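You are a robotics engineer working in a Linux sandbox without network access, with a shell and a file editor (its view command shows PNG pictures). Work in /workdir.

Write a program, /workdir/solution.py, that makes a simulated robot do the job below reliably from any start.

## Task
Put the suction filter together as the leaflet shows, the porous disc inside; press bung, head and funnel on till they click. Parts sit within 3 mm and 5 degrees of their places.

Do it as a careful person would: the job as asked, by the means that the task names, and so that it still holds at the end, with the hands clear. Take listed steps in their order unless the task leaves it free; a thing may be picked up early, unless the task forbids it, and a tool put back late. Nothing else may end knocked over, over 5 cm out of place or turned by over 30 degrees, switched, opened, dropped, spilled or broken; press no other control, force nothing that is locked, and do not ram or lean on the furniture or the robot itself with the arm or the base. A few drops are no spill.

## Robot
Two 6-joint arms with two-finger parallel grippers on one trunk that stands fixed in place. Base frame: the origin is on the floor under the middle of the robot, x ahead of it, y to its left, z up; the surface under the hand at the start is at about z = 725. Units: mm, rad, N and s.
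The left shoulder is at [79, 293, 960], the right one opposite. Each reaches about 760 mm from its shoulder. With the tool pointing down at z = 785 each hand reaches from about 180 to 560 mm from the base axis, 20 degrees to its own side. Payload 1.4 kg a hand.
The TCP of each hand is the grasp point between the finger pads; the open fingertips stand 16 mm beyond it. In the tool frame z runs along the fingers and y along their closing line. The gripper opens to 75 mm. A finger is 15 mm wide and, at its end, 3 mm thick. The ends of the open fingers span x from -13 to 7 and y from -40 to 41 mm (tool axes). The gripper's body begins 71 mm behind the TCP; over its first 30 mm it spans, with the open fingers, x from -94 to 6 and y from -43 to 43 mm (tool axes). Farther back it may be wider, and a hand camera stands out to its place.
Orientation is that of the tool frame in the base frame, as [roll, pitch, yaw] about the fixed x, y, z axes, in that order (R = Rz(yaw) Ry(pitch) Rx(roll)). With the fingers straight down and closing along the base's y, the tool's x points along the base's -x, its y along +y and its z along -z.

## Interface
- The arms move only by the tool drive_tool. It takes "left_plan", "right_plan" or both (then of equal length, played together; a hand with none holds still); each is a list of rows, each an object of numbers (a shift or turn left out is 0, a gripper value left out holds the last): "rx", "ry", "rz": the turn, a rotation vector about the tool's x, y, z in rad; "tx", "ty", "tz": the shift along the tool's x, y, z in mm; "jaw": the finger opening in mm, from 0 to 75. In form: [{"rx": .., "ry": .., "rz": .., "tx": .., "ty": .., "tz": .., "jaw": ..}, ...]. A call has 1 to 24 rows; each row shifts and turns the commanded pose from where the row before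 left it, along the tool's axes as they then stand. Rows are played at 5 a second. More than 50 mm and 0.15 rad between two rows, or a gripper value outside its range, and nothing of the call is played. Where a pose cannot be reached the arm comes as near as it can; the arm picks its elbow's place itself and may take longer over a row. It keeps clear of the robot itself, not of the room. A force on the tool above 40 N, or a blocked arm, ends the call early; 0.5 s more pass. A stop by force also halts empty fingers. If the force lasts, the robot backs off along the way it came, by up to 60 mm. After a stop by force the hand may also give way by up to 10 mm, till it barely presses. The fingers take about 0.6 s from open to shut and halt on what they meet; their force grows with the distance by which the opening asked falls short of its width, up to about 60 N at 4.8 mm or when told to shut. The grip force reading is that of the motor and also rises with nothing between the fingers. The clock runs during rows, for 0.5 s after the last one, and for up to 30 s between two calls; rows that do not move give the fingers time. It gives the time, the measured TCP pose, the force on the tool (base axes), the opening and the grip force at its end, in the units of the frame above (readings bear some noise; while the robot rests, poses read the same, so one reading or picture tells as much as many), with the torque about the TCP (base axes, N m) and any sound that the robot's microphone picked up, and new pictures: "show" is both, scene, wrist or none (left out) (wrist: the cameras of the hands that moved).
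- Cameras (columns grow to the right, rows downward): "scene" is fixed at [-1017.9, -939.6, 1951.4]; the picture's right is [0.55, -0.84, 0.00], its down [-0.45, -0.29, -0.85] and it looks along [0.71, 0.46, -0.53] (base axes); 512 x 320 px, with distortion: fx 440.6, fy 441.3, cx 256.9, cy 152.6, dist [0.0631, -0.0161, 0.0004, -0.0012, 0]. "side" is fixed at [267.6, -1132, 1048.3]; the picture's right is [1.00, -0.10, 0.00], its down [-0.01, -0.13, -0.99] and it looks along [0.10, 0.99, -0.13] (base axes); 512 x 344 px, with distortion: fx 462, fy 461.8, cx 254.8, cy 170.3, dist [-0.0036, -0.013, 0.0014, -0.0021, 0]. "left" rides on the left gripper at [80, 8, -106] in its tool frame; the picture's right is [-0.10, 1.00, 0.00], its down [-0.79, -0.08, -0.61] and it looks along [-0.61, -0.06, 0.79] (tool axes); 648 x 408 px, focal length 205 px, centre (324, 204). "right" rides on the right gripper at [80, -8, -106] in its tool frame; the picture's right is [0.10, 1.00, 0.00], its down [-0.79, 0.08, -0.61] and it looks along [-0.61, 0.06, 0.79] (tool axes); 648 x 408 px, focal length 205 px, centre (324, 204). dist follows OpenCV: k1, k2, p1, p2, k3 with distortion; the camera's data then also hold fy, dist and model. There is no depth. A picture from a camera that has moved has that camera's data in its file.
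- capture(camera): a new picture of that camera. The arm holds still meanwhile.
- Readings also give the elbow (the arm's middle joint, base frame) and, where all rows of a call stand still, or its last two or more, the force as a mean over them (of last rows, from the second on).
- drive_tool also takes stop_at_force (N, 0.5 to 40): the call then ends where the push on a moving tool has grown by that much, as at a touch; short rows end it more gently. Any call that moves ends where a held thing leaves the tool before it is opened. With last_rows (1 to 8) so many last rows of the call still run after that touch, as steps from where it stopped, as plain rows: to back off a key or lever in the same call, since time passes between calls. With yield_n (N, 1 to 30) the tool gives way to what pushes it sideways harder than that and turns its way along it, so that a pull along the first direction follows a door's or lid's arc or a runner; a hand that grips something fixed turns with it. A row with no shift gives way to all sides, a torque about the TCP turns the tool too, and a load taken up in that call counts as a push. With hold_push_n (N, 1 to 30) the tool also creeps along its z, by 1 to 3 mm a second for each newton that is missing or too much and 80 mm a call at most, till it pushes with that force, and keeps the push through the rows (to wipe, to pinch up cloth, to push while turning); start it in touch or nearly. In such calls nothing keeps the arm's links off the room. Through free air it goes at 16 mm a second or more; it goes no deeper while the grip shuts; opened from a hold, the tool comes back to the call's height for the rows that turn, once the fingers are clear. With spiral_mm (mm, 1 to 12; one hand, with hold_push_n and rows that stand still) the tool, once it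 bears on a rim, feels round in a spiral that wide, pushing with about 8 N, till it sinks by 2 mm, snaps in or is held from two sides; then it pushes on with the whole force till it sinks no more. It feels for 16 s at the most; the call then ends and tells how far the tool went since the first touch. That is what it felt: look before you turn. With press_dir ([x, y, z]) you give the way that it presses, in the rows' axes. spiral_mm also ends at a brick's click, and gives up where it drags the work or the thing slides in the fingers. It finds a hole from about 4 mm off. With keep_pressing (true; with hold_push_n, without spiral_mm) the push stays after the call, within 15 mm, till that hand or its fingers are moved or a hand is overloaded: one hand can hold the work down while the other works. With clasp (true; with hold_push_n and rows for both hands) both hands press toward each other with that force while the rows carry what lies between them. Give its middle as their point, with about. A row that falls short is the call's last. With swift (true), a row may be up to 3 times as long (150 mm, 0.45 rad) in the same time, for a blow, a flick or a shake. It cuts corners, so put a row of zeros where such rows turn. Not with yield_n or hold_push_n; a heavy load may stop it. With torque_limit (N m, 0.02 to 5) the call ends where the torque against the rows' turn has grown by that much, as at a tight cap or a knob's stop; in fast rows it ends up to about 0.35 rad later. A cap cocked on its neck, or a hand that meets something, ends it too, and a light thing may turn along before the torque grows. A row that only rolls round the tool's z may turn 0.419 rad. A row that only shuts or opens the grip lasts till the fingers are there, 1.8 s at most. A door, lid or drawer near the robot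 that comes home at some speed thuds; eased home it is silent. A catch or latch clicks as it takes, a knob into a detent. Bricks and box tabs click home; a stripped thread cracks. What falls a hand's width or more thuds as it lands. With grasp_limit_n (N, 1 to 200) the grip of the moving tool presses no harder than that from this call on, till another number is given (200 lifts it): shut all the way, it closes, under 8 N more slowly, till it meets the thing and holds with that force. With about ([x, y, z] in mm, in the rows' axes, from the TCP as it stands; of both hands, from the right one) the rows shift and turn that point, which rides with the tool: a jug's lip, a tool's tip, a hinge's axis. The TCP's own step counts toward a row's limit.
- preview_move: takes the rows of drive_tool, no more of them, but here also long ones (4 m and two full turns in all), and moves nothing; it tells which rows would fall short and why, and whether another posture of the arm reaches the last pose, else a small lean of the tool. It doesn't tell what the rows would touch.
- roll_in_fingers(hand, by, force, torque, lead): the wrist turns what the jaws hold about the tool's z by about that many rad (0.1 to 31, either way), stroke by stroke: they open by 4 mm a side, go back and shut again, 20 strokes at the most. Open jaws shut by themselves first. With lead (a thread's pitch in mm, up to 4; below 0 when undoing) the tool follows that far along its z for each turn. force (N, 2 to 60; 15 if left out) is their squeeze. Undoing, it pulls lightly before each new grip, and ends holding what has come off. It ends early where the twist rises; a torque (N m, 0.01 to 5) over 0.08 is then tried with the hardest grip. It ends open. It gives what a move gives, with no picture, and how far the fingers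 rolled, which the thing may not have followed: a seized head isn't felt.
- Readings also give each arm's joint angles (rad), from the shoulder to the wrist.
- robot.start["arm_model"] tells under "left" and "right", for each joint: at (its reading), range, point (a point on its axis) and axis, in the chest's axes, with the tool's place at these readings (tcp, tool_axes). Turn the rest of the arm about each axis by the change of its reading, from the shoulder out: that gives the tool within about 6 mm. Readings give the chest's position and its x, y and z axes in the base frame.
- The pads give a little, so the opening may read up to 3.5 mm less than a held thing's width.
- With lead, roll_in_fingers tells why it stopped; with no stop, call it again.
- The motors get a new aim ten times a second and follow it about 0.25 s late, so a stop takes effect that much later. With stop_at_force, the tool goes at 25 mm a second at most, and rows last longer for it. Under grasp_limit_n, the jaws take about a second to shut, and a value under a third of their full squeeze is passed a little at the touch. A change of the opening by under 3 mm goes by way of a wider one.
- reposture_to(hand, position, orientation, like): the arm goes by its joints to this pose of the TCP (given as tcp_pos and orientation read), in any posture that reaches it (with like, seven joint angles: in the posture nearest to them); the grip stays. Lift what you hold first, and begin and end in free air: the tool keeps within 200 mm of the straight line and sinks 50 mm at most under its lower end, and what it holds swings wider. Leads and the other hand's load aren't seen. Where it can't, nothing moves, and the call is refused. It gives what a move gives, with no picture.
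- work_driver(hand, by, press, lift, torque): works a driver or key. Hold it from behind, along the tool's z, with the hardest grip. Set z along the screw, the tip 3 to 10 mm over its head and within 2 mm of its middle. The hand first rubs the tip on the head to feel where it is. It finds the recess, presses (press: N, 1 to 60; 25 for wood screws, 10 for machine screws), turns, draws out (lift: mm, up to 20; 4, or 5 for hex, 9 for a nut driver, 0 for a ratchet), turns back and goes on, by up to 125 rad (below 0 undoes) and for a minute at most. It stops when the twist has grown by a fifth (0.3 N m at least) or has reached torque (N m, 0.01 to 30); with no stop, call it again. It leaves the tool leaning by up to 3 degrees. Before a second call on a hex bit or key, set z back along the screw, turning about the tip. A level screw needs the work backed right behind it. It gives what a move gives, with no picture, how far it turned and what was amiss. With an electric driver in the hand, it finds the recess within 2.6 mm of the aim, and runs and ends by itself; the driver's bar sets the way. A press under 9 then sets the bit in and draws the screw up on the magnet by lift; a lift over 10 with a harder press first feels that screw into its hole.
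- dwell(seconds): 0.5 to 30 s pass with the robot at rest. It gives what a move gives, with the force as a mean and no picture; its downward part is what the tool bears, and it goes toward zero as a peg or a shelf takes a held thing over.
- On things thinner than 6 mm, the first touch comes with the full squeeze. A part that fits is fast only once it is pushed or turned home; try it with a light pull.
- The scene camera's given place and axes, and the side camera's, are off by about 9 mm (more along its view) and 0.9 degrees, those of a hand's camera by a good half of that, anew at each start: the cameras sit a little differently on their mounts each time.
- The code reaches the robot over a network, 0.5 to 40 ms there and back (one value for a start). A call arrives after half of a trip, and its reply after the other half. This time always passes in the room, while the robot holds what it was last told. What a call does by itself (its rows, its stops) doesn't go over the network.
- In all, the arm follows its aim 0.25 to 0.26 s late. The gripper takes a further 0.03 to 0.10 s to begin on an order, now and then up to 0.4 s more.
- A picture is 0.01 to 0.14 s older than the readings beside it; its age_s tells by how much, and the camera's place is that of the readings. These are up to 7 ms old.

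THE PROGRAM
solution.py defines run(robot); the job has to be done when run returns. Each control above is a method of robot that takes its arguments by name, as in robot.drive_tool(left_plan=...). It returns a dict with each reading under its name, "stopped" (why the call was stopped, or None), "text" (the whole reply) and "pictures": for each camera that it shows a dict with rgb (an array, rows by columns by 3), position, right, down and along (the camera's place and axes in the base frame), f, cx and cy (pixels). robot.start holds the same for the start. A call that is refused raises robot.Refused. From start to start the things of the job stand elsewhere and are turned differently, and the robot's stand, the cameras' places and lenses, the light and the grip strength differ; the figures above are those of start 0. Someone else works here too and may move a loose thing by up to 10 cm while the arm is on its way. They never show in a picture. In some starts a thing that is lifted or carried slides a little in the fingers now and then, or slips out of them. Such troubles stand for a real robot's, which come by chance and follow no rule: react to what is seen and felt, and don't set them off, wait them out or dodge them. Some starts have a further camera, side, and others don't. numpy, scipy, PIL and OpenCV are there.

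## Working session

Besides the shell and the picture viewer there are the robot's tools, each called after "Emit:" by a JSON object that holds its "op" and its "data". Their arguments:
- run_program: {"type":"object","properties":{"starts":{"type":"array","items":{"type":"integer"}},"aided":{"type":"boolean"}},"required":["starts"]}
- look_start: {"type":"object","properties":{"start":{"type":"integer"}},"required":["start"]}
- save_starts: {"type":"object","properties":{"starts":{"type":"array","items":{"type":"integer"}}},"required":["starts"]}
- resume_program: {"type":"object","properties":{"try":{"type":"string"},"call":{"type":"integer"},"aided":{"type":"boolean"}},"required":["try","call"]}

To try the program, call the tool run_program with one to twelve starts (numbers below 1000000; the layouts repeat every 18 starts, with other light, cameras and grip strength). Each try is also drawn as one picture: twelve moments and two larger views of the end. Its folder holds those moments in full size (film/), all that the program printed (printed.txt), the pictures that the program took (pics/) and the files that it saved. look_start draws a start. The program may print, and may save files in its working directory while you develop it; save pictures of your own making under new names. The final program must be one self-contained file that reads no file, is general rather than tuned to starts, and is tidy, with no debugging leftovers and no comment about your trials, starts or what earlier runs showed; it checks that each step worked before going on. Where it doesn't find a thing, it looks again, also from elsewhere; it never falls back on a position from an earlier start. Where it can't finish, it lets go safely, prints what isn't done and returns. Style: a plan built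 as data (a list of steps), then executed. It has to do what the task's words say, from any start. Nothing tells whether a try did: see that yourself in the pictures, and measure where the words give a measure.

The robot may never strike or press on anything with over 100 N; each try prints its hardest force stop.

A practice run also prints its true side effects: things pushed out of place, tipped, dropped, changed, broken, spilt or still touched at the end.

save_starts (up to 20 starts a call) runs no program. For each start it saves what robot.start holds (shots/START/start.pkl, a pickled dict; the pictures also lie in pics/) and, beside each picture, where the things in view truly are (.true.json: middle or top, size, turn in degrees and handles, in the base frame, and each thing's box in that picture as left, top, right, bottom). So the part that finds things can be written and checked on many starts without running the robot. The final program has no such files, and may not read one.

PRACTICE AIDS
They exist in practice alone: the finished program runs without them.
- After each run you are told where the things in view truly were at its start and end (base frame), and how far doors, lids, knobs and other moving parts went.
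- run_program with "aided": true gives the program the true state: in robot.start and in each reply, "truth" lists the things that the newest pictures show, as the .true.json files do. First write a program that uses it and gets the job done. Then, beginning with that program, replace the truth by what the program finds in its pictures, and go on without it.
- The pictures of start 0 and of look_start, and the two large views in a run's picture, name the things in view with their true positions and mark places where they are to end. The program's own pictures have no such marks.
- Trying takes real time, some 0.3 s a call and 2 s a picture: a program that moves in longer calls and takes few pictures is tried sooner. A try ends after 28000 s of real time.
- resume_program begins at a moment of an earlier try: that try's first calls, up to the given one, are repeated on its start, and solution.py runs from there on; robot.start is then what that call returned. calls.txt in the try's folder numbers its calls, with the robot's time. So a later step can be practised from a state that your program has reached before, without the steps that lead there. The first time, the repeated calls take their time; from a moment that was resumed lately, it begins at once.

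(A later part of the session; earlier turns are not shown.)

```bash
cd /workdir && ls -la . src dev && cat src/a_geometry.py
```

```text
.:
total 44
drwxr-xr-x  9 agent agent 4096 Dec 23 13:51 .
drwxr-xr-x 22 root  root  4096 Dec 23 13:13 ..
drwxr-xr-x  3 agent agent 4096 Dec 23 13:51 dev
-rw-r--r--  1 agent agent  447 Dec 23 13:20 mont.py
drwxr-xr-x  2 agent agent 4096 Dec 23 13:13 pics
drwxr-xr-x 13 agent agent 4096 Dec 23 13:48 runs
drwxr-xr-x 42 agent agent 4096 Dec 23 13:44 shots
-rw-r--r--  1 agent agent 1274 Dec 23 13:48 solution.py
drwxr-xr-x  2 agent agent 4096 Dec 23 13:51 src
drwxr-xr-x  3 agent agent 4096 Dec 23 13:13 start0
drwxr-xr-x  2 agent agent 4096 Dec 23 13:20 v

dev:
total 151564
drwxr-xr-x 3 agent agent      4096 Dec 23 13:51 .
drwxr-xr-x 9 agent agent      4096 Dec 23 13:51 ..
drwxr-xr-x 2 agent agent      4096 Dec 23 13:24 __pycache__
-rw-r--r-- 1 agent agent      3393 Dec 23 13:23 base.py
-rw-r--r-- 1 agent agent 155134621 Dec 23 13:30 cal1.pkl
-rw-r--r-- 1 agent agent       673 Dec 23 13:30 cal1.py
-rw-r--r-- 1 agent agent      2190 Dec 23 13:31 cal2.py
-rw-r--r-- 1 agent agent      2473 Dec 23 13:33 cal3.py
-rw-r--r-- 1 agent agent      4348 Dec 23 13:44 fing.py
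-rw-r--r-- 1 agent agent       447 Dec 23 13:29 mont.py
-rw-r--r-- 1 agent agent      2303 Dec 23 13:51 off.py
-rw-r--r-- 1 agent agent       474 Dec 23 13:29 reach.py
-rw-r--r-- 1 agent agent      1155 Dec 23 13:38 show1.py
-rw-r--r-- 1 agent agent      1339 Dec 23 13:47 stiff.py
-rw-r--r-- 1 agent agent       451 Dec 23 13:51 t1.py
-rw-r--r-- 1 agent agent      2857 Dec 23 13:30 vis0.py

src:
total 44
drwxr-xr-x 2 agent agent  4096 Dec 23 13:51 .
drwxr-xr-x 9 agent agent  4096 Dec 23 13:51 ..
-rw-r--r-- 1 agent agent 10536 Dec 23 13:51 a_geometry.py
-rw-r--r-- 1 agent agent 21279 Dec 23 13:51 b_vision.py
"""Puts the suction filter together: bung, head, disc, funnel and lid, one on top of the other.

The arms' readings are some degrees off, so each hand calibrates itself as it goes: its camera against
its own fingers, its joints against the outline of the green board. All places are kept in the board's
frame: origin on the table under its middle, x away from the robot, z up; units are mm, rad and N.
The parts are solids of revolution and are found by fitting their contours to the hand cameras' pictures.
"""
from dataclasses import dataclass, field

import cv2
import numpy as np
from scipy.spatial.transform import Rotation

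cv2.setNumThreads(1)

TABLE_Z = 725.0
BOARD_HALF = np.array([115.0, 250.0])
BOARD_TOP = 8.0
FOOT_AT = np.array([27.0, 0.0, BOARD_TOP])
FOOT_HALF = np.array([52.0, 70.0])
FOOT_TOP = 22.0
UP = np.array([0.0, 0.0, 1.0])
DEG = np.pi / 180


class Setback(Exception):
    """An attempt went wrong in a way that a fresh look and another attempt may mend."""


# ---------------------------------------------------------------------------------------------- geometry

def norm(v):
    return np.linalg.norm(v, axis=-1)


def dot(a, b):
    return (a * b).sum(-1)


def unit(v):
    return v / (norm(v)[..., None] + 1e-12)


def turn(rotvec):
    """Rotation matrices of rotation vectors."""
    rotvec = np.array(rotvec, float)
    return Rotation.from_rotvec(rotvec.reshape(-1, 3)).as_matrix().reshape(rotvec.shape + (3,))


def rotvec_of(matrix):
    return Rotation.from_matrix(matrix.reshape(-1, 3, 3)).as_rotvec().reshape(matrix.shape[:-1])


def angle_between(a, b):
    return np.arctan2(norm(np.cross(a, b)), dot(a, b))


def swing(a, b):
    """The least rotation that takes the direction a to b."""
    return turn(unit(np.cross(a, b) + [0, 1e-9, 0]) * angle_between(a, b)[..., None])


def frame(axes=np.eye(3), origin=(0, 0, 0)):
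    """Homogeneous transforms; both arguments may be batches."""
    origin = np.asarray(origin, float)
    pose = np.zeros(np.broadcast_shapes(axes.shape[:-2], origin.shape[:-1]) + (4, 4))
    pose[..., :3, :3], pose[..., :3, 3], pose[..., 3, 3] = axes, origin, 1
    return pose


def origin_of(pose):
    return pose[..., :3, 3]


def axes_of(pose):
    return pose[..., :3, :3]


def axis_of(pose):
    return pose[..., :3, 2]


def inverse(pose):
    return np.linalg.inv(pose)


def carry(pose, points):
    """Points (n, 3) given in a frame, or in each of a batch of frames, as seen from outside."""
    return points @ np.swapaxes(axes_of(pose), -1, -2) + origin_of(pose)[..., None, :]


def shifted(pose, by):
    return frame(axes_of(pose), origin_of(pose) + by)


def nudged(pose, change):
    """The pose turned about its own origin by change[:3] and shifted by change[3:], in outer axes."""
    return frame(turn(change[..., :3]) @ axes_of(pose), origin_of(pose) + change[..., 3:])


def change_between(start, end):
    """The change with which nudged() takes start to end."""
    spin = rotvec_of(axes_of(end) @ np.swapaxes(axes_of(start), -1, -2))
    return np.concatenate([spin, origin_of(end) - origin_of(start)], -1)


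def pointing_down(heading, lean):
    """Tool axes with the fingers down, then leant so that they point that far toward the heading."""
    heading, lean = np.asarray(heading, float)[..., None], np.asarray(lean, float)[..., None]
    return turn(heading * UP) @ turn(lean * [0, -1, 0]) @ np.diag([-1.0, 1.0, -1.0])


def box_distance(points, middle, half):
    """Signed distance to a box, in as many dimensions as the points have."""
    beyond = abs(points - middle) - half
    return norm(np.maximum(beyond, 0)) + np.minimum(beyond.max(-1), 0)


def ground_height(points):
    """Height of the table, the board or the foot's plate under the points."""
    on_board = (abs(points[..., :2]) < BOARD_HALF).all(-1)
    on_foot = (abs(points[..., :2] - FOOT_AT[:2]) < FOOT_HALF).all(-1)
    return np.where(on_foot, FOOT_TOP, on_board * BOARD_TOP)


# -------------------------------------------------------------------------------------------- kinematics

class Chain:
    """One arm as its motors read it, in the base frame: a waist, three parallel joints and a wrist."""

    def __init__(self, model, chest):
        self.live = norm(np.array(model["axis"])) > 0.5
        self.at = np.array(model["at"])[self.live]
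        self.limits = np.array(model["range"])[self.live]
        self.points = np.array(model["point"])[self.live] + chest
        self.axes = unit(np.array(model["axis"])[self.live])
        self.tool = frame(turn(rotvec_of(np.array(model["tool_axes"]).T)), np.array(model["tcp"]) + chest)

    def links(self, joints):
        """How far each link has moved from where the model has it."""
        spins = turn((joints - self.at)[..., None] * self.axes)
        steps = frame(spins, self.points - (spins @ self.points[..., None])[..., 0])
        moved = [steps[..., 0, :, :]]
        for index in range(1, 6):
            moved.append(moved[-1] @ steps[..., index, :, :])
        return moved

    def forward(self, joints):
        return self.links(joints)[-1] @ self.tool

    def jacobian(self, joints):
        """Turn and shift of the tool (rows) for a turn of each joint (columns)."""
        return change_between(self.forward(joints), self.forward(joints + 1e-5 * np.eye(6))).T / 1e-5

    def solve(self, pose):
        """The joints for tool poses, and how far they are from their ends: below zero when out of reach."""
        waist, yaw_axis, roll_axis = self.points[0], self.axes[4], self.axes[5]
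        wrist0 = self.points[5] + roll_axis * dot(self.points[4] - self.points[5], roll_axis)
        moved = pose @ inverse(self.tool)
        wrist = carry(moved, wrist0[None])[..., 0, :]
        out0, out = np.cross(self.axes[1], UP), unit((wrist - waist) * [1, 1, 0])
        heading = np.arctan2(np.cross(out0, out)[..., 2], dot(out0, out))

        def flat(vector, outward=out0):
            return dot(vector, outward) + 1j * vector[..., 2]

        upper, fore = flat(self.points[2] - self.points[1]), flat(self.points[3] - self.points[2])
        pitch = np.angle(flat(axes_of(moved) @ roll_axis, out) / flat(roll_axis))
        reach = (flat(wrist - waist, out) - flat(self.points[1] - waist)
                 - flat(wrist0 - self.points[3]) * np.exp(1j * pitch))
        cosine = (abs(reach) ** 2 + abs(upper) ** 2 - abs(fore) ** 2) / (2 * abs(reach) * abs(upper))
        shoulder = np.angle(reach / upper * np.exp(1j * np.arccos(np.clip(cosine, -1, 1))))
        elbow = np.angle((reach - upper * np.exp(1j * shoulder)) / fore)
        arm = turn(heading[..., None] * UP) @ turn(-pitch[..., None] * self.axes[1])
        rest = np.swapaxes(arm, -1, -2) @ axes_of(moved)
        third = np.cross(yaw_axis, roll_axis)
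        yaw = np.arctan2(dot(third, rest @ roll_axis), dot(roll_axis, rest @ roll_axis))
        roll = np.arctan2(dot(third, yaw_axis @ rest), dot(yaw_axis, yaw_axis @ rest))
        joints = self.at + np.stack([heading * self.axes[0, 2], -shoulder, shoulder - elbow, elbow - pitch,
                                     yaw, roll], -1)
        middle = self.limits.mean(1)
        joints = (joints - middle + np.pi) % (2 * np.pi) - np.pi + middle
        return joints, np.minimum(self.slack(joints), 10 * (0.995 - cosine))

    def slack(self, joints):
        return np.minimum(joints - self.limits[:, 0], self.limits[:, 1] - joints).min(-1)


class Calibration:
    """Learns, from sightings of the board, where a tool truly is for a given reading.

    The unknowns are the joints' offsets, the joints' gains, the stand of the arm and the seat of the hand."""

    SPREAD = np.r_[np.array([1, 1.5, 1.5, 3.5, 2.5, 2.5]) * DEG, [0.008] * 6,
                   np.array([0.8, 1, 4]) * DEG, 35, 35, 8, [0.25 * DEG] * 3, [0.8] * 3]
    JITTER = np.diag(np.r_[[0.14 * DEG] * 3, [0.6] * 3] ** 2)

    def __init__(self, chain):
        self.chain = chain
        self.base = frame()
        self.values = np.zeros(len(self.SPREAD))
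        self.covariance = np.eye(len(self.SPREAD))
        self.sightings = []

    def corrections(self, joints, values):
        """The transforms that go before and after a read pose to make it the true one."""
        offset, gain, stand, seat = np.split(values * self.SPREAD, 4, -1)
        waist = frame(origin=self.chain.points[0])
        bent = self.chain.forward(joints + offset + gain * (joints - self.chain.at))
        before = self.base @ nudged(waist, stand) @ inverse(waist) @ bent @ inverse(self.chain.forward(joints))
        return before, nudged(frame(), seat)

    def true_pose(self, read, values=None):
        before, after = self.corrections(self.chain.solve(read)[0], self.values if values is None else values)
        return before @ read @ after

    def read_pose(self, true):
        joints = self.chain.at
        for _ in range(3):
            before, after = self.corrections(joints, self.values)
            read = inverse(before) @ true @ inverse(after)
            joints = self.chain.solve(read)[0]
        return read

    def linearised(self, reads, mount):
        """The camera's poses for readings, and how they change with the unknowns."""
        cameras = self.true_pose(reads) @ mount
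        varied = self.true_pose(reads, (self.values + 1e-3 * np.eye(len(self.values)))[:, None]) @ mount
        return cameras, change_between(cameras, varied).transpose(1, 2, 0) / 1e-3

    def predict(self, read, mount):
        """The camera's pose for a reading, with its covariance."""
        (camera,), (slope,) = self.linearised(read[None], mount)
        return camera, slope @ self.covariance @ slope.T + self.JITTER

    def learn(self, read, mount, sighting):
        camera, rows, targets = sighting
        whiten = np.linalg.inv(np.linalg.cholesky(np.eye(6) + rows @ self.JITTER @ rows.T))
        self.sightings.append((read, camera, whiten @ rows, whiten @ targets))
        reads, seen, rows, targets = map(np.array, zip(*self.sightings))
        for step in range(4):
            cameras, slopes = self.linearised(reads, mount)
            misses = (rows @ change_between(seen, cameras)[..., None])[..., 0] - targets
            trust = 1 / np.sqrt(1 + (step > 1) * dot(misses, misses) / 40)
            slope = (rows @ slopes * trust[:, None, None]).reshape(-1, len(self.values))
            self.covariance = np.linalg.inv(slope.T @ slope + np.eye(len(self.values)))
            self.values = self.values - self.covariance @ (slope.T @ (misses * trust[:, None]).ravel() + self.values)
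```

```bash
cd /workdir && cat src/b_vision.py
```

```text
# ------------------------------------------------------------------------------------------------ shapes

RED, BLUE, YELLOW, CREAM, WHITE, STEEL, GREEN = range(7)


class Shape:
    """A solid of revolution about z. Its profile is a list of (radius, height, colour from there on) that
    runs outward along the underside, up the outside and back inward."""

    def __init__(self, *profile):
        profile = np.array(profile, float)
        self.corners, self.colours = profile[:, :2], profile[:, 2].astype(int)
        self.runs = np.roll(self.corners, -1, 0) - self.corners
        self.normals = unit(self.runs[:, ::-1] * [1, -1])
        self.radius, self.height = self.corners.max(0)
        rings = [(r, z, a) for r, z in self.corners if r > 0
                 for a in np.linspace(0, 2 * np.pi, max(14, int(2 * r)), endpoint=False)]
        r, z, a = np.array(rings).T
        self.rims = np.c_[r * np.cos(a), r * np.sin(a), z]
        self.rim_tangents = np.c_[-np.sin(a), np.cos(a), 0 * a]

    def middle(self, pose):
        return origin_of(pose) + axis_of(pose) * self.height / 2

    def contour(self, eye):
        """Points and tangents of the rims, and of the outline of the walls as seen from the eye."""
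        points, tangents = [self.rims], [self.rim_tangents]
        for corner, run, normal in zip(self.corners, self.runs, self.normals):
            if normal[0] < 0.3 or norm(run) < 3:
                continue
            cosine = (dot(normal, corner) - normal[1] * eye[2]) / (normal[0] * norm(eye[:2]))
            if abs(cosine) >= 1:
                continue
            count = int(norm(run) / 3)
            places = corner + run * (np.arange(count)[:, None] + 0.5) / count + 0.02 * normal
            for angle in np.arctan2(eye[1], eye[0]) + np.arccos(cosine) * np.array([-1, 1]):
                plane = np.array([[np.cos(angle), np.sin(angle), 0], UP])
                points.append(places @ plane)
                tangents.append(np.tile(unit(run) @ plane, (count, 1)))
        return np.vstack(points), np.vstack(tangents)

    def cast(self, eye, rays):
        """How far unit rays from the eye run till they meet the shape, and the colour there (-1: none)."""
        across, along = self.normals.T
        level = dot(self.normals, self.corners) - along * eye[2]
        a = across ** 2 * (1 - rays[:, 2:] ** 2) - (along * rays[:, 2:]) ** 2 + 1e-15
        b = across ** 2 * (rays[:, :2] @ eye[:2])[:, None] + level * along * rays[:, 2:]
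        c = across ** 2 * dot(eye[:2], eye[:2]) - level ** 2
        root = np.sqrt(np.maximum(b * b - a * c, 0))
        ranges = np.stack([-b - root, -b + root]) / a
        x, y, z = (eye[k] + ranges * rays[:, k:k + 1] for k in range(3))
        r, z = np.hypot(x, y) - self.corners[:, 0], z - self.corners[:, 1]
        share = (r * self.runs[:, 0] + z * self.runs[:, 1]) / dot(self.runs, self.runs)
        met = (abs(r * across + z * along) < 0.005) & (share >= 0) & (share <= 1) & (ranges > 0)
        ranges = np.where(met, ranges, np.inf).min(0)
        nearest = ranges.min(1)
        return nearest, np.where(np.isfinite(nearest), self.colours[ranges.argmin(1)], -1)

    def distance(self, pose, points):
        """Signed distance from the cylinders that the outer walls enclose."""
        local = (points - origin_of(pose)) @ axes_of(pose)
        flat = np.stack([np.hypot(local[..., 0], local[..., 1]), local[..., 2]], -1)
        return np.min([box_distance(flat, [0, z + rise / 2], [r + max(flare, 0), rise / 2])
                       for (r, z), (flare, rise) in zip(self.corners, self.runs) if rise > 0], 0)

    def resting(self, middles, axis):
        """Poses with that axis in which the shape touches the ground, its middle over the given places."""
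        poses = frame(swing(UP, axis), middles * [1, 1, 0] - axis * self.height / 2)
        rims = carry(poses, self.rims[::2] * [0.94, 0.94, 1])
        return shifted(poses, (ground_height(rims) - rims[..., 2]).max(-1)[..., None] * UP)


# ---------------------------------------------------------------------------------------------- pictures

# Outlines of the left hand's open fingers as its camera sees them, in tool axes; the right hand mirrors them.
FINGER_OUTLINES = (
    np.array([[-21.4, 60.1, -68.6], [3.7, 62.0, -67.3], [5.1, 60.9, -49.7], [5.8, 44.7, -12.7], [5.0, 40.2, 15.4],
              [4.6, 37.4, 15.9], [-7.4, 37.4, 12.6], [-59.9, 40.1, -48.9]]),
    np.array([[-52.8, -39.5, -39.1], [-7.3, -37.6, 15.0], [5.9, -38.0, 16.3], [4.8, -40.9, 14.5], [5.3, -45.2, -11.5],
              [5.3, -63.0, -53.6], [5.2, -63.1, -61.5], [-55.4, -62.5, -61.9]]))
WIDE_OPEN = 75.0


def ramp(value, low, high):
    return np.clip((value - low) / (high - low), 0, 1)


def sample(image, pixels):
    """The image at pixel places (..., 2), interpolated."""
    places = pixels.reshape(-1, pixels.shape[-2], 2).astype(np.float32)
    values = cv2.remap(image, places, None, cv2.INTER_LINEAR, borderMode=cv2.BORDER_REPLICATE)
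    return values.reshape(pixels.shape[:-1] + image.shape[2:])


def peak_near(values, index):
    """For each row, where the parabola through the values around the index peaks."""
    index = np.clip(index, 1, values.shape[1] - 2)
    low, top, high = (values[np.arange(len(values)), index + k] for k in (-1, 0, 1))
    return index + np.clip((low - high) / (2 * np.minimum(low - 2 * top + high, -1e-6)), -1, 1)


def likeness(rgb):
    """How well white-balanced pixels fit each colour, from 0 to 1; the colours make a new first axis."""
    red, green, blue = np.log(np.moveaxis(rgb, -1, 0) + 4)
    warm, cool = red - green, blue - green
    light = ramp(green, 3.3, 3.9)
    return np.stack([
        ramp(warm, 0.4, 0.75) * ramp(cool, -0.9, -0.6),
        ramp(cool, 0.1, 0.32) * ramp(-warm, 0.1, 0.3),
        ramp(-cool, 0.45, 0.85) * ramp(warm, -0.25, -0.05) * ramp(-warm, -0.7, -0.5),
        ramp(-cool - 0.3 * warm, 0.0, 0.09) * ramp(cool, -0.55, -0.4) * ramp(-abs(warm), -0.38, -0.22) * light,
        ramp(-abs(cool), -0.3, -0.15) * ramp(-abs(warm), -0.45, -0.25) * light,
        np.ones_like(red),
        ramp(-warm, 0.2, 0.35) * ramp(-cool, 0.05, 0.15)])


class View:
    """A hand camera's picture, white-balanced on the table, with the camera's pose in the board's frame."""

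    def __init__(self, picture, read, jaw, side):
        self.read, self.jaw, self.side = read, jaw, side
        self.focal, self.centre = picture["f"], np.array([picture["cx"], picture["cy"]]) - 0.5
        self.raw = picture["rgb"]
        rgb = self.raw.astype(np.float32)
        small = cv2.resize(rgb, None, fx=0.25, fy=0.25, interpolation=cv2.INTER_AREA).reshape(-1, 3)
        pale = small[small.min(1) > 0.6 * small.max(1)]
        pale = pale[pale.mean(1) >= 0.6 * np.percentile(pale.mean(1), 97)]
        cast = np.median(pale / pale.mean(1, keepdims=True), 0)
        self.rgb = (rgb / cast * 200 / np.percentile(pale.mean(1), 70)).astype(np.float32)
        self.size = np.array(rgb.shape[1::-1])
        self.colours = likeness(cv2.GaussianBlur(self.rgb, (0, 0), 0.8))
        self.camera = self.mount = self.sighting = self.cover = None

    @property
    def tool(self):
        return self.camera @ inverse(self.mount)

    def project(self, points, camera=None):
        camera = self.camera if camera is None else camera
        local = (points - origin_of(camera)) @ axes_of(camera)
        return self.centre + self.focal * local[..., :2] / np.maximum(local[..., 2:], 1)

    def rays(self, pixels):
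        return unit(np.c_[(pixels - self.centre) / self.focal, np.ones(len(pixels))]) @ axes_of(self.camera).T

    def frames(self, pixels):
        return ((pixels > 4) & (pixels < self.size - 5)).all(-1)

    def edge(self, points, tangents, camera=None):
        """Where points of an edge show, the edge's normals there, and how a shift moves them along those."""
        pixels = self.project(points, camera)
        normals = unit(self.project(points + 0.05 * tangents, camera) - pixels)[:, ::-1] * [-1, 1]
        moved = self.project(points[:, None] + 0.01 * np.eye(3), camera) - pixels[:, None]
        return pixels, normals, dot(moved, normals[:, None]) / 0.01

    def finger_outlines(self):
        return [(outline + [0, sign * (self.jaw - WIDE_OPEN) / 2, 0]) * [1, self.side, 1]
                for outline, sign in zip(FINGER_OUTLINES, (1, -1))]

    def set_mount(self, mount):
        """Sets the camera's pose on the tool and marks what the fingers (1) and the hand's body (2) cover."""
        self.mount = mount
        self.cover = np.zeros(self.size[::-1], np.uint8)
        near, far = self.finger_outlines()
        body = np.array([[-45, 75, -200], [-45, 52, -68], [-45, -52, -68], [-45, -75, -200]])
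        slide = np.array([[0, 20, -90], [0, 20, -60], [0, -34, -60], [0, -34, -90]]) + [0, self.jaw / 2, 0]
        for outline, mark in ((near, 1), (np.vstack([far, far[0] - [20, 0, 25]]), 1), (body, 2),
                              (slide * [1, self.side, 1], 2)):
            polygon = [self.project(outline, mount).round().astype(np.int32)]
            cv2.fillPoly(self.cover, polygon, mark)
            cv2.polylines(self.cover, polygon, True, mark, 5)

    def shows(self, points):
        """Whether points lie in the picture, not hidden by the hand."""
        pixels = self.project(points)
        column, row = np.moveaxis(np.clip(pixels.round(), 0, self.size - 1).astype(int), -1, 0)
        local = (points - origin_of(self.tool)) @ axes_of(self.tool)
        before_fingers = (abs(local[..., 1]) < self.jaw / 2 + 1.5) | (local[..., 0] > 6) & (local[..., 2] < 16)
        return self.frames(pixels) & (self.cover[row, column] <= before_fingers)


def fit_mount(views, nominal):
    """The camera's true pose on the tool, from the outline of the open fingers in its pictures."""
    view = views[0]
    image = np.mean([each.raw for each in views], 0).max(2).astype(np.float32)
    points, tangents = [], []
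    for outline in view.finger_outlines():
        for start, end in zip(outline, outline[1:]):
            count = max(1, int(norm(view.project(end, nominal) - view.project(start, nominal)) / 5))
            points += list(start + (end - start) * np.arange(1, count + 1)[:, None] / (count + 1))
            tangents += [unit(end - start) * view.side] * count
    points, tangents = np.array(points), np.array(tangents)

    normals = view.edge(points, tangents, nominal)[1]
    shifts = np.mgrid[-14:15:1.5, -14:15:1.5, -24:25:2].reshape(3, -1).T @ axes_of(nominal).T
    pixels = view.project(points - shifts[:, None], nominal)
    smooth = np.log(np.clip(cv2.GaussianBlur(image, (0, 0), 1.5), 40, 130))
    contrast = (sample(smooth, pixels + 3 * normals) - sample(smooth, pixels - 3 * normals)).sum(1)
    mount = shifted(nominal, shifts[contrast.argmax()])

    prior = np.diag(np.r_[[0.3 * DEG] * 3, [6.0] * 3] ** -2)
    for reach in (4, 3, 2, 2, 1.5):
        pixels, normals, slopes = view.edge(points, tangents, mount)
        steps = np.arange(-reach - 1, reach + 1.1, 0.5)
        profile = sample(image, pixels[:, None] + normals[:, None] * steps[:, None])
        rise = profile[:, 4:] + profile[:, 3:-1] - profile[:, 1:-3] - profile[:, :-4]
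        misses = peak_near(rise, rise.argmax(1)) / 2 - reach
        weights = ramp(rise.max(1), 15, 55) / (1 + (4 * misses / reach) ** 2) / 0.5 ** 2
        rows = -np.c_[np.cross(points - origin_of(mount), slopes), slopes]
        mount = nudged(mount, np.linalg.solve((rows.T * weights) @ rows + prior,
                                              (rows.T * weights) @ misses + prior @ change_between(mount, nominal)))
    return mount


def board_outline(eye):
    """Points, tangents and outward directions along the board's outline as it is seen from the eye."""
    sides = []
    for outward in np.array([[1.0, 0, 0], [0, 1, 0], [-1, 0, 0], [0, -1, 0]]):
        tangent = np.cross(UP, outward)
        middle = outward * np.r_[BOARD_HALF, 0]
        middle[2] = BOARD_TOP * (dot(eye - middle, outward) < 0)
        half = abs(tangent[:2]) @ BOARD_HALF
        sides += [(middle + along * tangent, tangent, outward) for along in np.arange(5 - half, half - 4, 5)]
    return np.array(sides).transpose(1, 0, 2)


def find_board(views):
    """The rough pose of the board in the views' frame, or None: green inside its outline and pale outside."""
    points, _, outward = (values[::4] for values in board_outline(500 * UP))
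    inner = np.vstack([points - 18 * outward, points[::2] * 0.7])
    places = np.mgrid[250:700:10, -350:351:10, TABLE_Z:TABLE_Z + 1].reshape(3, -1).T
    best, board = 0.25, None
    for heading in np.arange(-30, 31, 5) * DEG:
        poses = frame(turn(heading * UP), places)
        shares = []
        for colour, ring in ((GREEN, inner), (WHITE, points + 18 * outward)):
            seen = [(view, view.project(carry(poses, ring))) for view in views]
            shares.append(np.mean([sample(view.colours[colour], pixels) * view.frames(pixels)
                                   for view, pixels in seen], (0, 2)))
        score = shares[0] * shares[1]
        if score.max() > best:
            best, board = score.max(), poses[score.argmax()]
    return board


def sight_board(view, camera, covariance):
    """Matches the board's outline, starting from a guess of the camera's pose.

    Gives (pose, rows, targets), which says that rows @ change = targets, within 1, for the change from
    that pose to the true one; or None where too little of the outline shows."""
    guess, prior = camera, np.linalg.inv(covariance)
    for share in (1, 0.5, 0.2, 0.05, 0):
        points, tangents, _ = board_outline(origin_of(camera))
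        pixels, normals, slopes = view.edge(points, tangents, camera)
        rows = -np.c_[np.cross(points - origin_of(camera), slopes), slopes]
        framed = view.frames(pixels)
        if framed.sum() < 15:
            return None
        reach = np.ceil(2 + share * min(40, 3 * np.sqrt(dot(rows @ covariance, rows)[framed].max())))
        steps = np.arange(-reach - 4, reach + 4.1, 0.5)
        profile = sample(view.rgb, pixels[:, None] + normals[:, None] * steps[:, None])
        red, like = profile[..., 0], likeness(profile)
        rise = red[:, 10:-6] + red[:, 9:-7] - red[:, 7:-9] - red[:, 6:-10]
        merit = rise * (like[GREEN, :, :-16] > 0.3) * (like[WHITE, :, 16:] > 0.7) * (red[:, 16:] > 80)
        found = framed & (merit.max(1) > 20)
        if found.sum() < 15:
            return None
        rows, misses = rows[found], (peak_near(rise, merit.argmax(1)) / 2 - reach)[found]
        change = np.zeros(6)
        for scale in reach * np.array([1, 0.5, 0.25, 0.15, 0.15]):
            weights = 1 / (1 + ((misses - rows @ change) / scale) ** 2) / max(0.8, reach / 4) ** 2
            change = np.linalg.solve((rows.T * weights) @ rows + prior,
                                     (rows.T * weights) @ misses + prior @ change_between(camera, guess))
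        camera = nudged(camera, change)
    reduced = np.linalg.qr(np.c_[rows, misses - rows @ change] * np.sqrt(weights)[:, None], mode="r")
    return camera, reduced[:6, :6], reduced[:6, 6]


def blend_sighting(guess, covariance, sighting):
    """The most likely camera pose, given a guess and what the board's outline says."""
    if sighting is None:
        return guess
    camera, rows, targets = sighting
    prior = np.linalg.inv(covariance)
    return nudged(camera, np.linalg.solve(rows.T @ rows + prior,
                                          rows.T @ targets + prior @ change_between(camera, guess)))


class Outline:
    """The edges of a shape that show in a view, with the colours that belong on their two sides."""

    def __init__(self, view, shape, pose, others=()):
        self.view = view
        eye = origin_of(view.camera)
        local_eye = (eye - origin_of(pose)) @ axes_of(pose)
        points, tangents = shape.contour(local_eye)
        facing = shape.cast(local_eye, unit(points - local_eye))[0] > norm(points - local_eye) - 0.7
        self.count = facing.sum()
        points, tangents = carry(pose, points[facing]), tangents[facing] @ axes_of(pose).T
        clear = view.shows(points)
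        for other, place in others:
            if other.distance(place, np.linspace(eye, shape.middle(pose), 15)).min() < 60:
                ranges = other.cast((eye - origin_of(place)) @ axes_of(place), unit(points - eye) @ axes_of(place))[0]
                clear &= ranges > norm(points - eye) - 2
        self.points = points[clear]
        self.pixels, self.normals, self.slopes = view.edge(self.points, tangents[clear])
        beside = np.vstack([self.pixels - 1.5 * self.normals, self.pixels + 1.5 * self.normals])
        self.sides = shape.cast(local_eye, view.rays(beside) @ axes_of(pose))[1].reshape(2, -1)
        self.inner = self.sides[0] == self.sides[1]
        self.scale = view.focal / max(30, dot(shape.middle(pose) - eye, axis_of(view.camera)))

    def colour_fit(self, pixels, gap):
        """How well the colours at that gap on both sides fit, were the edges at these pixels (..., n, 2)."""
        own = np.maximum(self.sides.max(0), 0)
        width, height = self.view.size
        stacked = self.view.colours.reshape(-1, width)
        stands_out = np.select([own <= YELLOW, own == CREAM], [0.8, 0.3], 0)
        fit = 1
        for side, sign in zip(self.sides, (-1, 1)):
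            places = np.clip(pixels + sign * gap * self.normals, 0, self.view.size - 1)
            like = sample(stacked, places + own[:, None] * [0, height])
            fit = fit * np.where(side < 0, 1 - stands_out * like, np.where(own == CREAM, 0.4 + 0.6 * like, like))
        return fit

    def support(self, shifts, slack):
        """How much of the outline the picture bears out, give or take the slack, for each shift of the shape;
        and how much it could."""
        if len(self.points) < 8:
            return np.zeros(len(shifts)), 0.0
        gap = max(1.5, slack * self.scale)
        pixels = self.view.project(self.points + shifts[:, None])
        low, high = (sample(self.view.rgb, pixels + sign * gap * self.normals) for sign in (-1, 1))
        contrast = norm(high - low) / (norm(high + low) / 2 + 60)
        weights = np.where(self.inner, 0.5, 1.0) / self.count
        return (ramp(contrast, 0.02, 0.14) * self.colour_fit(pixels, gap)) @ weights, weights.sum()

    def match(self, reach):
        """How far along their normals the edges are found (px, up to reach), and how much each find counts."""
        steps = np.arange(-np.ceil(reach) - 1, np.ceil(reach) + 1.1, 0.5)
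        pixels = self.pixels + self.normals * steps[:, None, None]
        along = self.normals[:, ::-1] * [1, -1]
        profile = sum(sample(self.view.rgb, pixels + k * along) for k in (-1.3, 0, 1.3)) / 3
        rise = norm(profile[4:] + profile[3:-1] - profile[1:-3] - profile[:-4]).T
        strength = rise / (norm(profile[2:-2]).T + 60)
        peaks = (rise >= np.roll(rise, 1, 1)) & (rise >= np.roll(rise, -1, 1))
        peaks[:, [0, -1]] = False
        worth = peaks * strength / (strength + 0.15) * ramp(strength, 0.02, 0.06) * self.colour_fit(pixels[2:-2], 2).T
        best = (worth * np.exp(-0.5 * (steps[2:-2] / reach) ** 2)).argmax(1)
        return steps[2] + peak_near(rise, best) / 2, worth[np.arange(len(best)), best]


def support(shape, pose, views, others=(), shifts=np.zeros((1, 3)), slack=0.8):
    """From 0 to 1, how well the views bear out that the shape is at the pose, for each shift of it."""
    found, possible = zip(*(Outline(view, shape, pose, others).support(shifts, slack) for view in views))
    return sum(found) / max(sum(possible), 0.35)


def fit_shape(shape, guess, views, others=(), shift=10.0, tilt=15 * DEG, reach=5.0):
    """Moves a shape from a guess till its edges lie on those in the views.

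    shift (mm, one figure or one for each axis) and tilt tell how far off the guess may be."""
    centred = shifted(guess, axis_of(guess) * shape.height / 2)
    lowered = inverse(centred) @ guess
    prior = np.diag(np.r_[[tilt] * 3, np.ones(3) * shift] ** -2.0)
    pose = centred
    for span in reach * np.array([1, 1, 0.7, 0.5, 0.3, 0, 0]):
        rows, misses, worth, scales = [], [], [], []
        for view in views:
            outline = Outline(view, shape, pose @ lowered, others)
            if len(outline.points) < 8:
                continue
            pixels = max(2.0, span * outline.scale)
            miss, weight = outline.match(pixels)
            rows.append(np.c_[np.cross(outline.points - origin_of(pose), outline.slopes), outline.slopes])
            misses.append(miss)
            worth.append(weight)
            scales.append(np.full(len(miss), pixels))
        if not rows:
            break
        rows, misses, worth, scales = map(np.concatenate, (rows, misses, worth, scales))
        change = np.zeros(6)
        for share in (1, 0.5, 0.25, 0.2):
            weights = worth / (1 + ((misses - rows @ change) / (share * scales)) ** 2) / (0.3 * scales) ** 2
            change = np.linalg.solve((rows.T * weights) @ rows + prior,
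                                     (rows.T * weights) @ misses + prior @ change_between(pose, centred))
        pose = nudged(pose, change)
    return pose @ lowered
```

```bash
cd /workdir && cat dev/off.py dev/mont.py dev/base.py dev/t1.py; cat solution.py
```

```text
import os; os.environ['OMP_NUM_THREADS']='1'; os.environ['OPENBLAS_NUM_THREADS']='1'
import glob,pickle,json,time,sys
from mont import *
from base import load
for f in sorted(glob.glob('/workdir/src/*.py')): exec(compile(open(f).read(),f,'exec'))
np.set_printoptions(suppress=True,linewidth=200,precision=2)
def rd(r,h): return frame(Rotation.from_euler('xyz',r[h+'_orientation']).as_matrix(),r[h+'_tcp_pos'])
def camof(p): return frame(turn(rotvec_of(np.array([p['right'],p['down'],p['along']]).T)),p['position'])
def calibrate(L,nm=6,verbose=False):
    st=L[0][2]; V={'left':[],'right':[]}; nom={h:inverse(rd(st,h))@camof(st['pictures'][h]) for h in V}
    for i,(n,k,r) in enumerate(L):
        for h in V:
            if h in r['pictures'] and h+'_tcp_pos' in r:
                v=View(r['pictures'][h],frame(axes_of(camof(r['pictures'][h])@inverse(nom[h])),r[h+'_tcp_pos']),r[h+'_grip_width'],1 if h=='left' else -1); v.i=i; v.h=h; v.truth=r.get('truth'); V[h].append(v)
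    for h in V: V[h][0].camera=V[h][0].read@nom[h]
    board=find_board([V[h][0] for h in V]); C={}
    for h in V:
        m=fit_mount(V[h][:nm],nom[h]); c=C[h]=Calibration(Chain(st['arm_model'][h],st['chest position'])); c.base=inverse(board)
        for v in V[h]:
            v.set_mount(m); g,cov=c.predict(v.read,m); v.sighting=sight_board(v,g,cov)
            if v.sighting: c.learn(v.read,m,v.sighting)
            v.first=g
        for v in V[h]:
            g=c.predict(v.read,m)[0]; v.camera=blend_sighting(g,c.JITTER,v.sighting)
            if verbose: print(h,v.i,v.sighting is not None,change_between(v.first,v.camera)/np.r_[[DEG]*3,1,1,1],change_between(g,v.camera)/np.r_[[DEG]*3,1,1,1])
    return V,C,board
def draw(v,items,size=300,half=50):
    c=items[0][0].middle(items[0][1]); u=v.project(c); w=half*v.focal/max(40,dot(c-origin_of(v.camera),axis_of(v.camera))); s=size/2/w
    A=np.array([[-s,0,size/2+s*u[0]],[0,-s,size/2+s*u[1]]]); im=cv2.warpAffine(np.clip(v.rgb,0,255).astype(np.uint8),A,(size,size),flags=cv2.INTER_CUBIC)
    for k,(sh,p) in enumerate(items):
        o=Outline(v,sh,p,[x for j,x in enumerate(items) if j!=k])
        for q in o.pixels@A[:,:2].T+A[:,2]: cv2.circle(im,tuple((q*16).round().astype(int)),12,[(0,255,0),(255,0,255),(0,255,255)][min(k,2)],-1,cv2.LINE_AA,4)
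    return im
import pickle,sys,numpy as np,cv2
def sheet(ims,cols):
    h=max(i.shape[0] for i in ims);w=max(i.shape[1] for i in ims)
    rows=(len(ims)+cols-1)//cols
    o=np.zeros((rows*h,cols*w,3),np.uint8)
    for k,i in enumerate(ims): o[k//cols*h:k//cols*h+i.shape[0],k%cols*w:k%cols*w+i.shape[1]]=i
    return o
def save(n,i): cv2.imwrite(n,np.ascontiguousarray(i[...,::-1]))
def start(s): return pickle.load(open(f'/workdir/shots/{s}/start.pkl','rb'))
import numpy as np, pickle, os, sys, time
from scipy.spatial.transform import Rotation as Rot
DOWN=np.diag([-1.,1,-1])
def Rz(a): return Rot.from_euler('z',a,degrees=True).as_matrix()
def Ry(a): return Rot.from_euler('y',a,degrees=True).as_matrix()
def Rx(a): return Rot.from_euler('x',a,degrees=True).as_matrix()
def rv(w): return Rot.from_rotvec(w).as_matrix()
def lg(R): return Rot.from_matrix(R).as_rotvec()
def pose(r,h): return np.array(r[h+'_tcp_pos']),Rot.from_euler('xyz',r[h+'_orientation']).as_matrix()
J=[0,1,3,4,5,6]
class Kin:
    def __init__(s,start,h):
        m=start['arm_model'][h]; c=np.array(start['chest position'])
        s.at=np.array(m['at'])[J]; s.rng=np.array(m['range'])[J]; s.pt=np.array(m['point'])[J]+c
        s.ax=np.array(m['axis'])[J]; s.ax/=np.linalg.norm(s.ax,axis=1)[:,None]
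        s.tcp=np.array(m['tcp'])+c; s.R=Rot.from_matrix(np.array(m['tool_axes']).T).as_matrix()
    def fk(s,q,jac=False):
        R=np.eye(3);t=np.zeros(3);A=[];P=[]
        for i in range(6):
            A.append(R@s.ax[i]);P.append(R@s.pt[i]+t)
            Ri=rv(s.ax[i]*(q[i]-s.at[i])); t=t+R@(s.pt[i]-Ri@s.pt[i]); R=R@Ri
        p=R@s.tcp+t
        if jac:
            A=np.array(A);P=np.array(P)
            return p,R@s.R,np.vstack([np.cross(A,p-P).T,A.T]),P,A
        return p,R@s.R
    def ik(s,p,R,q=None):
        q=s.at.copy() if q is None else q.copy()
        for _ in range(60):
            a,B,Jm,_,_=s.fk(q,True)
            e=np.r_[p-a,200*lg(R@B.T)]; Jm=Jm.copy(); Jm[3:]*=200
            if np.linalg.norm(e)<.05: break
            d=np.linalg.solve(Jm.T@Jm+25*np.eye(6),Jm.T@e); d*=min(1,.4/np.abs(d).max())
            q=np.clip(q+d,s.rng[:,0]+.05,s.rng[:,1]-.05)
        return q,np.linalg.norm(e)
def rows(p0,R0,p1,R1,step=30,turn=.12,jaw=None):
    w=Rot.from_matrix(R0.T@R1).as_rotvec()
    n=max(1,int(np.ceil(max(np.linalg.norm(p1-p0)/step,np.linalg.norm(w)/turn))))
    out=[];R=R0
    for i in range(n):
        t=R.T@(p1-p0)/n
        out.append(dict(tx=t[0],ty=t[1],tz=t[2],rx=w[0]/n,ry=w[1]/n,rz=w[2]/n))
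        if jaw is not None: out[-1]['jaw']=jaw
        R=R@Rot.from_rotvec(w/n).as_matrix()
    return out
class Rec:
    def __init__(s,robot): s.r=robot; s.start=robot.start; s.Refused=robot.Refused; s.f=open('log.pkl','wb'); s.put('start',{},s.start)
    def put(s,n,k,r): pickle.dump((n,k,r),s.f); s.f.flush()
    def __getattr__(s,n):
        def f(**k):
            r=getattr(s.r,n)(**k); s.put(n,k,r); return r
        return f
def load(d):
    L=[];f=open(d+'/log.pkl','rb')
    while True:
        try: L.append(pickle.load(f))
        except EOFError: return L
class Bot:
    def __init__(s,robot):
        s.robot=Rec(robot); s.r=robot.start; s.cmd={h:pose(s.r,h) for h in ('left','right')}; s.k={h:Kin(s.r,h) for h in s.cmd}
    def go(s,h,p,R,show=False,still=2,**k):
        p=np.array(p,float)
        q,e=s.k[h].ik(p,R)
        if e>1: print('unreachable',h,p,q.round(2)); return False
        rs=rows(*s.cmd[h],p,R,**k)+[{'tx':0}]*still
        for i in range(0,len(rs),24):
            s.r=r=s.robot.drive_tool(**{h+'_plan':rs[i:i+24]},**({'show':'wrist'} if show and i+24>=len(rs) else {}))
        s.cmd[h]=(p,R)
        a,Q=pose(r,h)
        print(h,r['time'],p,(a-p).round(1),np.degrees(lg(Q@R.T)).round(2),np.degrees(np.array(r[h+'_joint angles'])[J]-q).round(2),r[h+'_wrist_force'],r['stopped'])
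        return True
from off import *
L=load('../runs/004_start3'); st=L[0][2]
ch=Chain(st['arm_model']['left'],st['chest position']); q=ch.at+np.random.randn(5,6)*.4; print(abs(ch.solve(ch.forward(q))[0]-q).max(1)*1000)
ch=Chain(st['arm_model']['right'],st['chest position']); q=ch.at+np.random.randn(5,6)*.4; print(abs(ch.solve(ch.forward(q))[0]-q).max(1)*1000)
t=time.time(); V,C,b=calibrate(L[:-4],verbose=True); print(b,time.time()-t)
for h in C: print(C[h].values)
import sys; sys.path.insert(0,'/workdir/dev')
from base import *
def run(robot):
    sys.stdout=open('out.txt','w',1)
    b=Bot(robot)
    b.go('left',[260,400,980],Rz(20)@DOWN); b.go('right',[260,-400,980],Rz(-20)@DOWN)
    h='left'
    b.go(h,[400,100,900],Rz(-30)@Ry(-10)@DOWN)
    O=[]
    for y,z,t,yaw in [(100,745,t,yaw) for t in (-30,0,25) for yaw in (30,0,-30,-60,-90,-120)]+[(100,z,0,0) for z in (700,780,820,860,900)]+[(y,745,0,0) for y in (0,200,300,400)]+[(100,745,45,0),(100,745,45,-135),(100,745,-30,-140)]:
        R1=Rz(yaw)@Ry(-t)@DOWN; p1=np.array([310,y,z])
        lo,hi=110,310
        for it in range(2):
            xs=np.linspace(hi,lo,11)[1:]
            rs=rows(*b.cmd[h],np.array([hi,y,z]),R1,step=60,turn=.25); n=len(rs)
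            rs+=rows(np.array([hi,y,z]),R1,np.array([lo,y,z]),R1,step=(hi-lo)/10+1e-6)
            o=b.robot.preview_move(left_plan=rs)['text']
            import re
            m=re.search(r'short: row ([\d, ]+)',o)
            if not m: hi=lo; break
            k=[int(a)-n for a in m.group(1).split(',') if int(a)>n]
            if not k: hi=lo; break
            hi,lo=xs[k[0]-1]+(hi-lo)/10,xs[k[0]-1]
        print(y,z,t,yaw,hi,o[o.find('('):][:60]); O.append((y,z,t,yaw,hi,o))
    pickle.dump(O,open('self.pkl','wb'))
```

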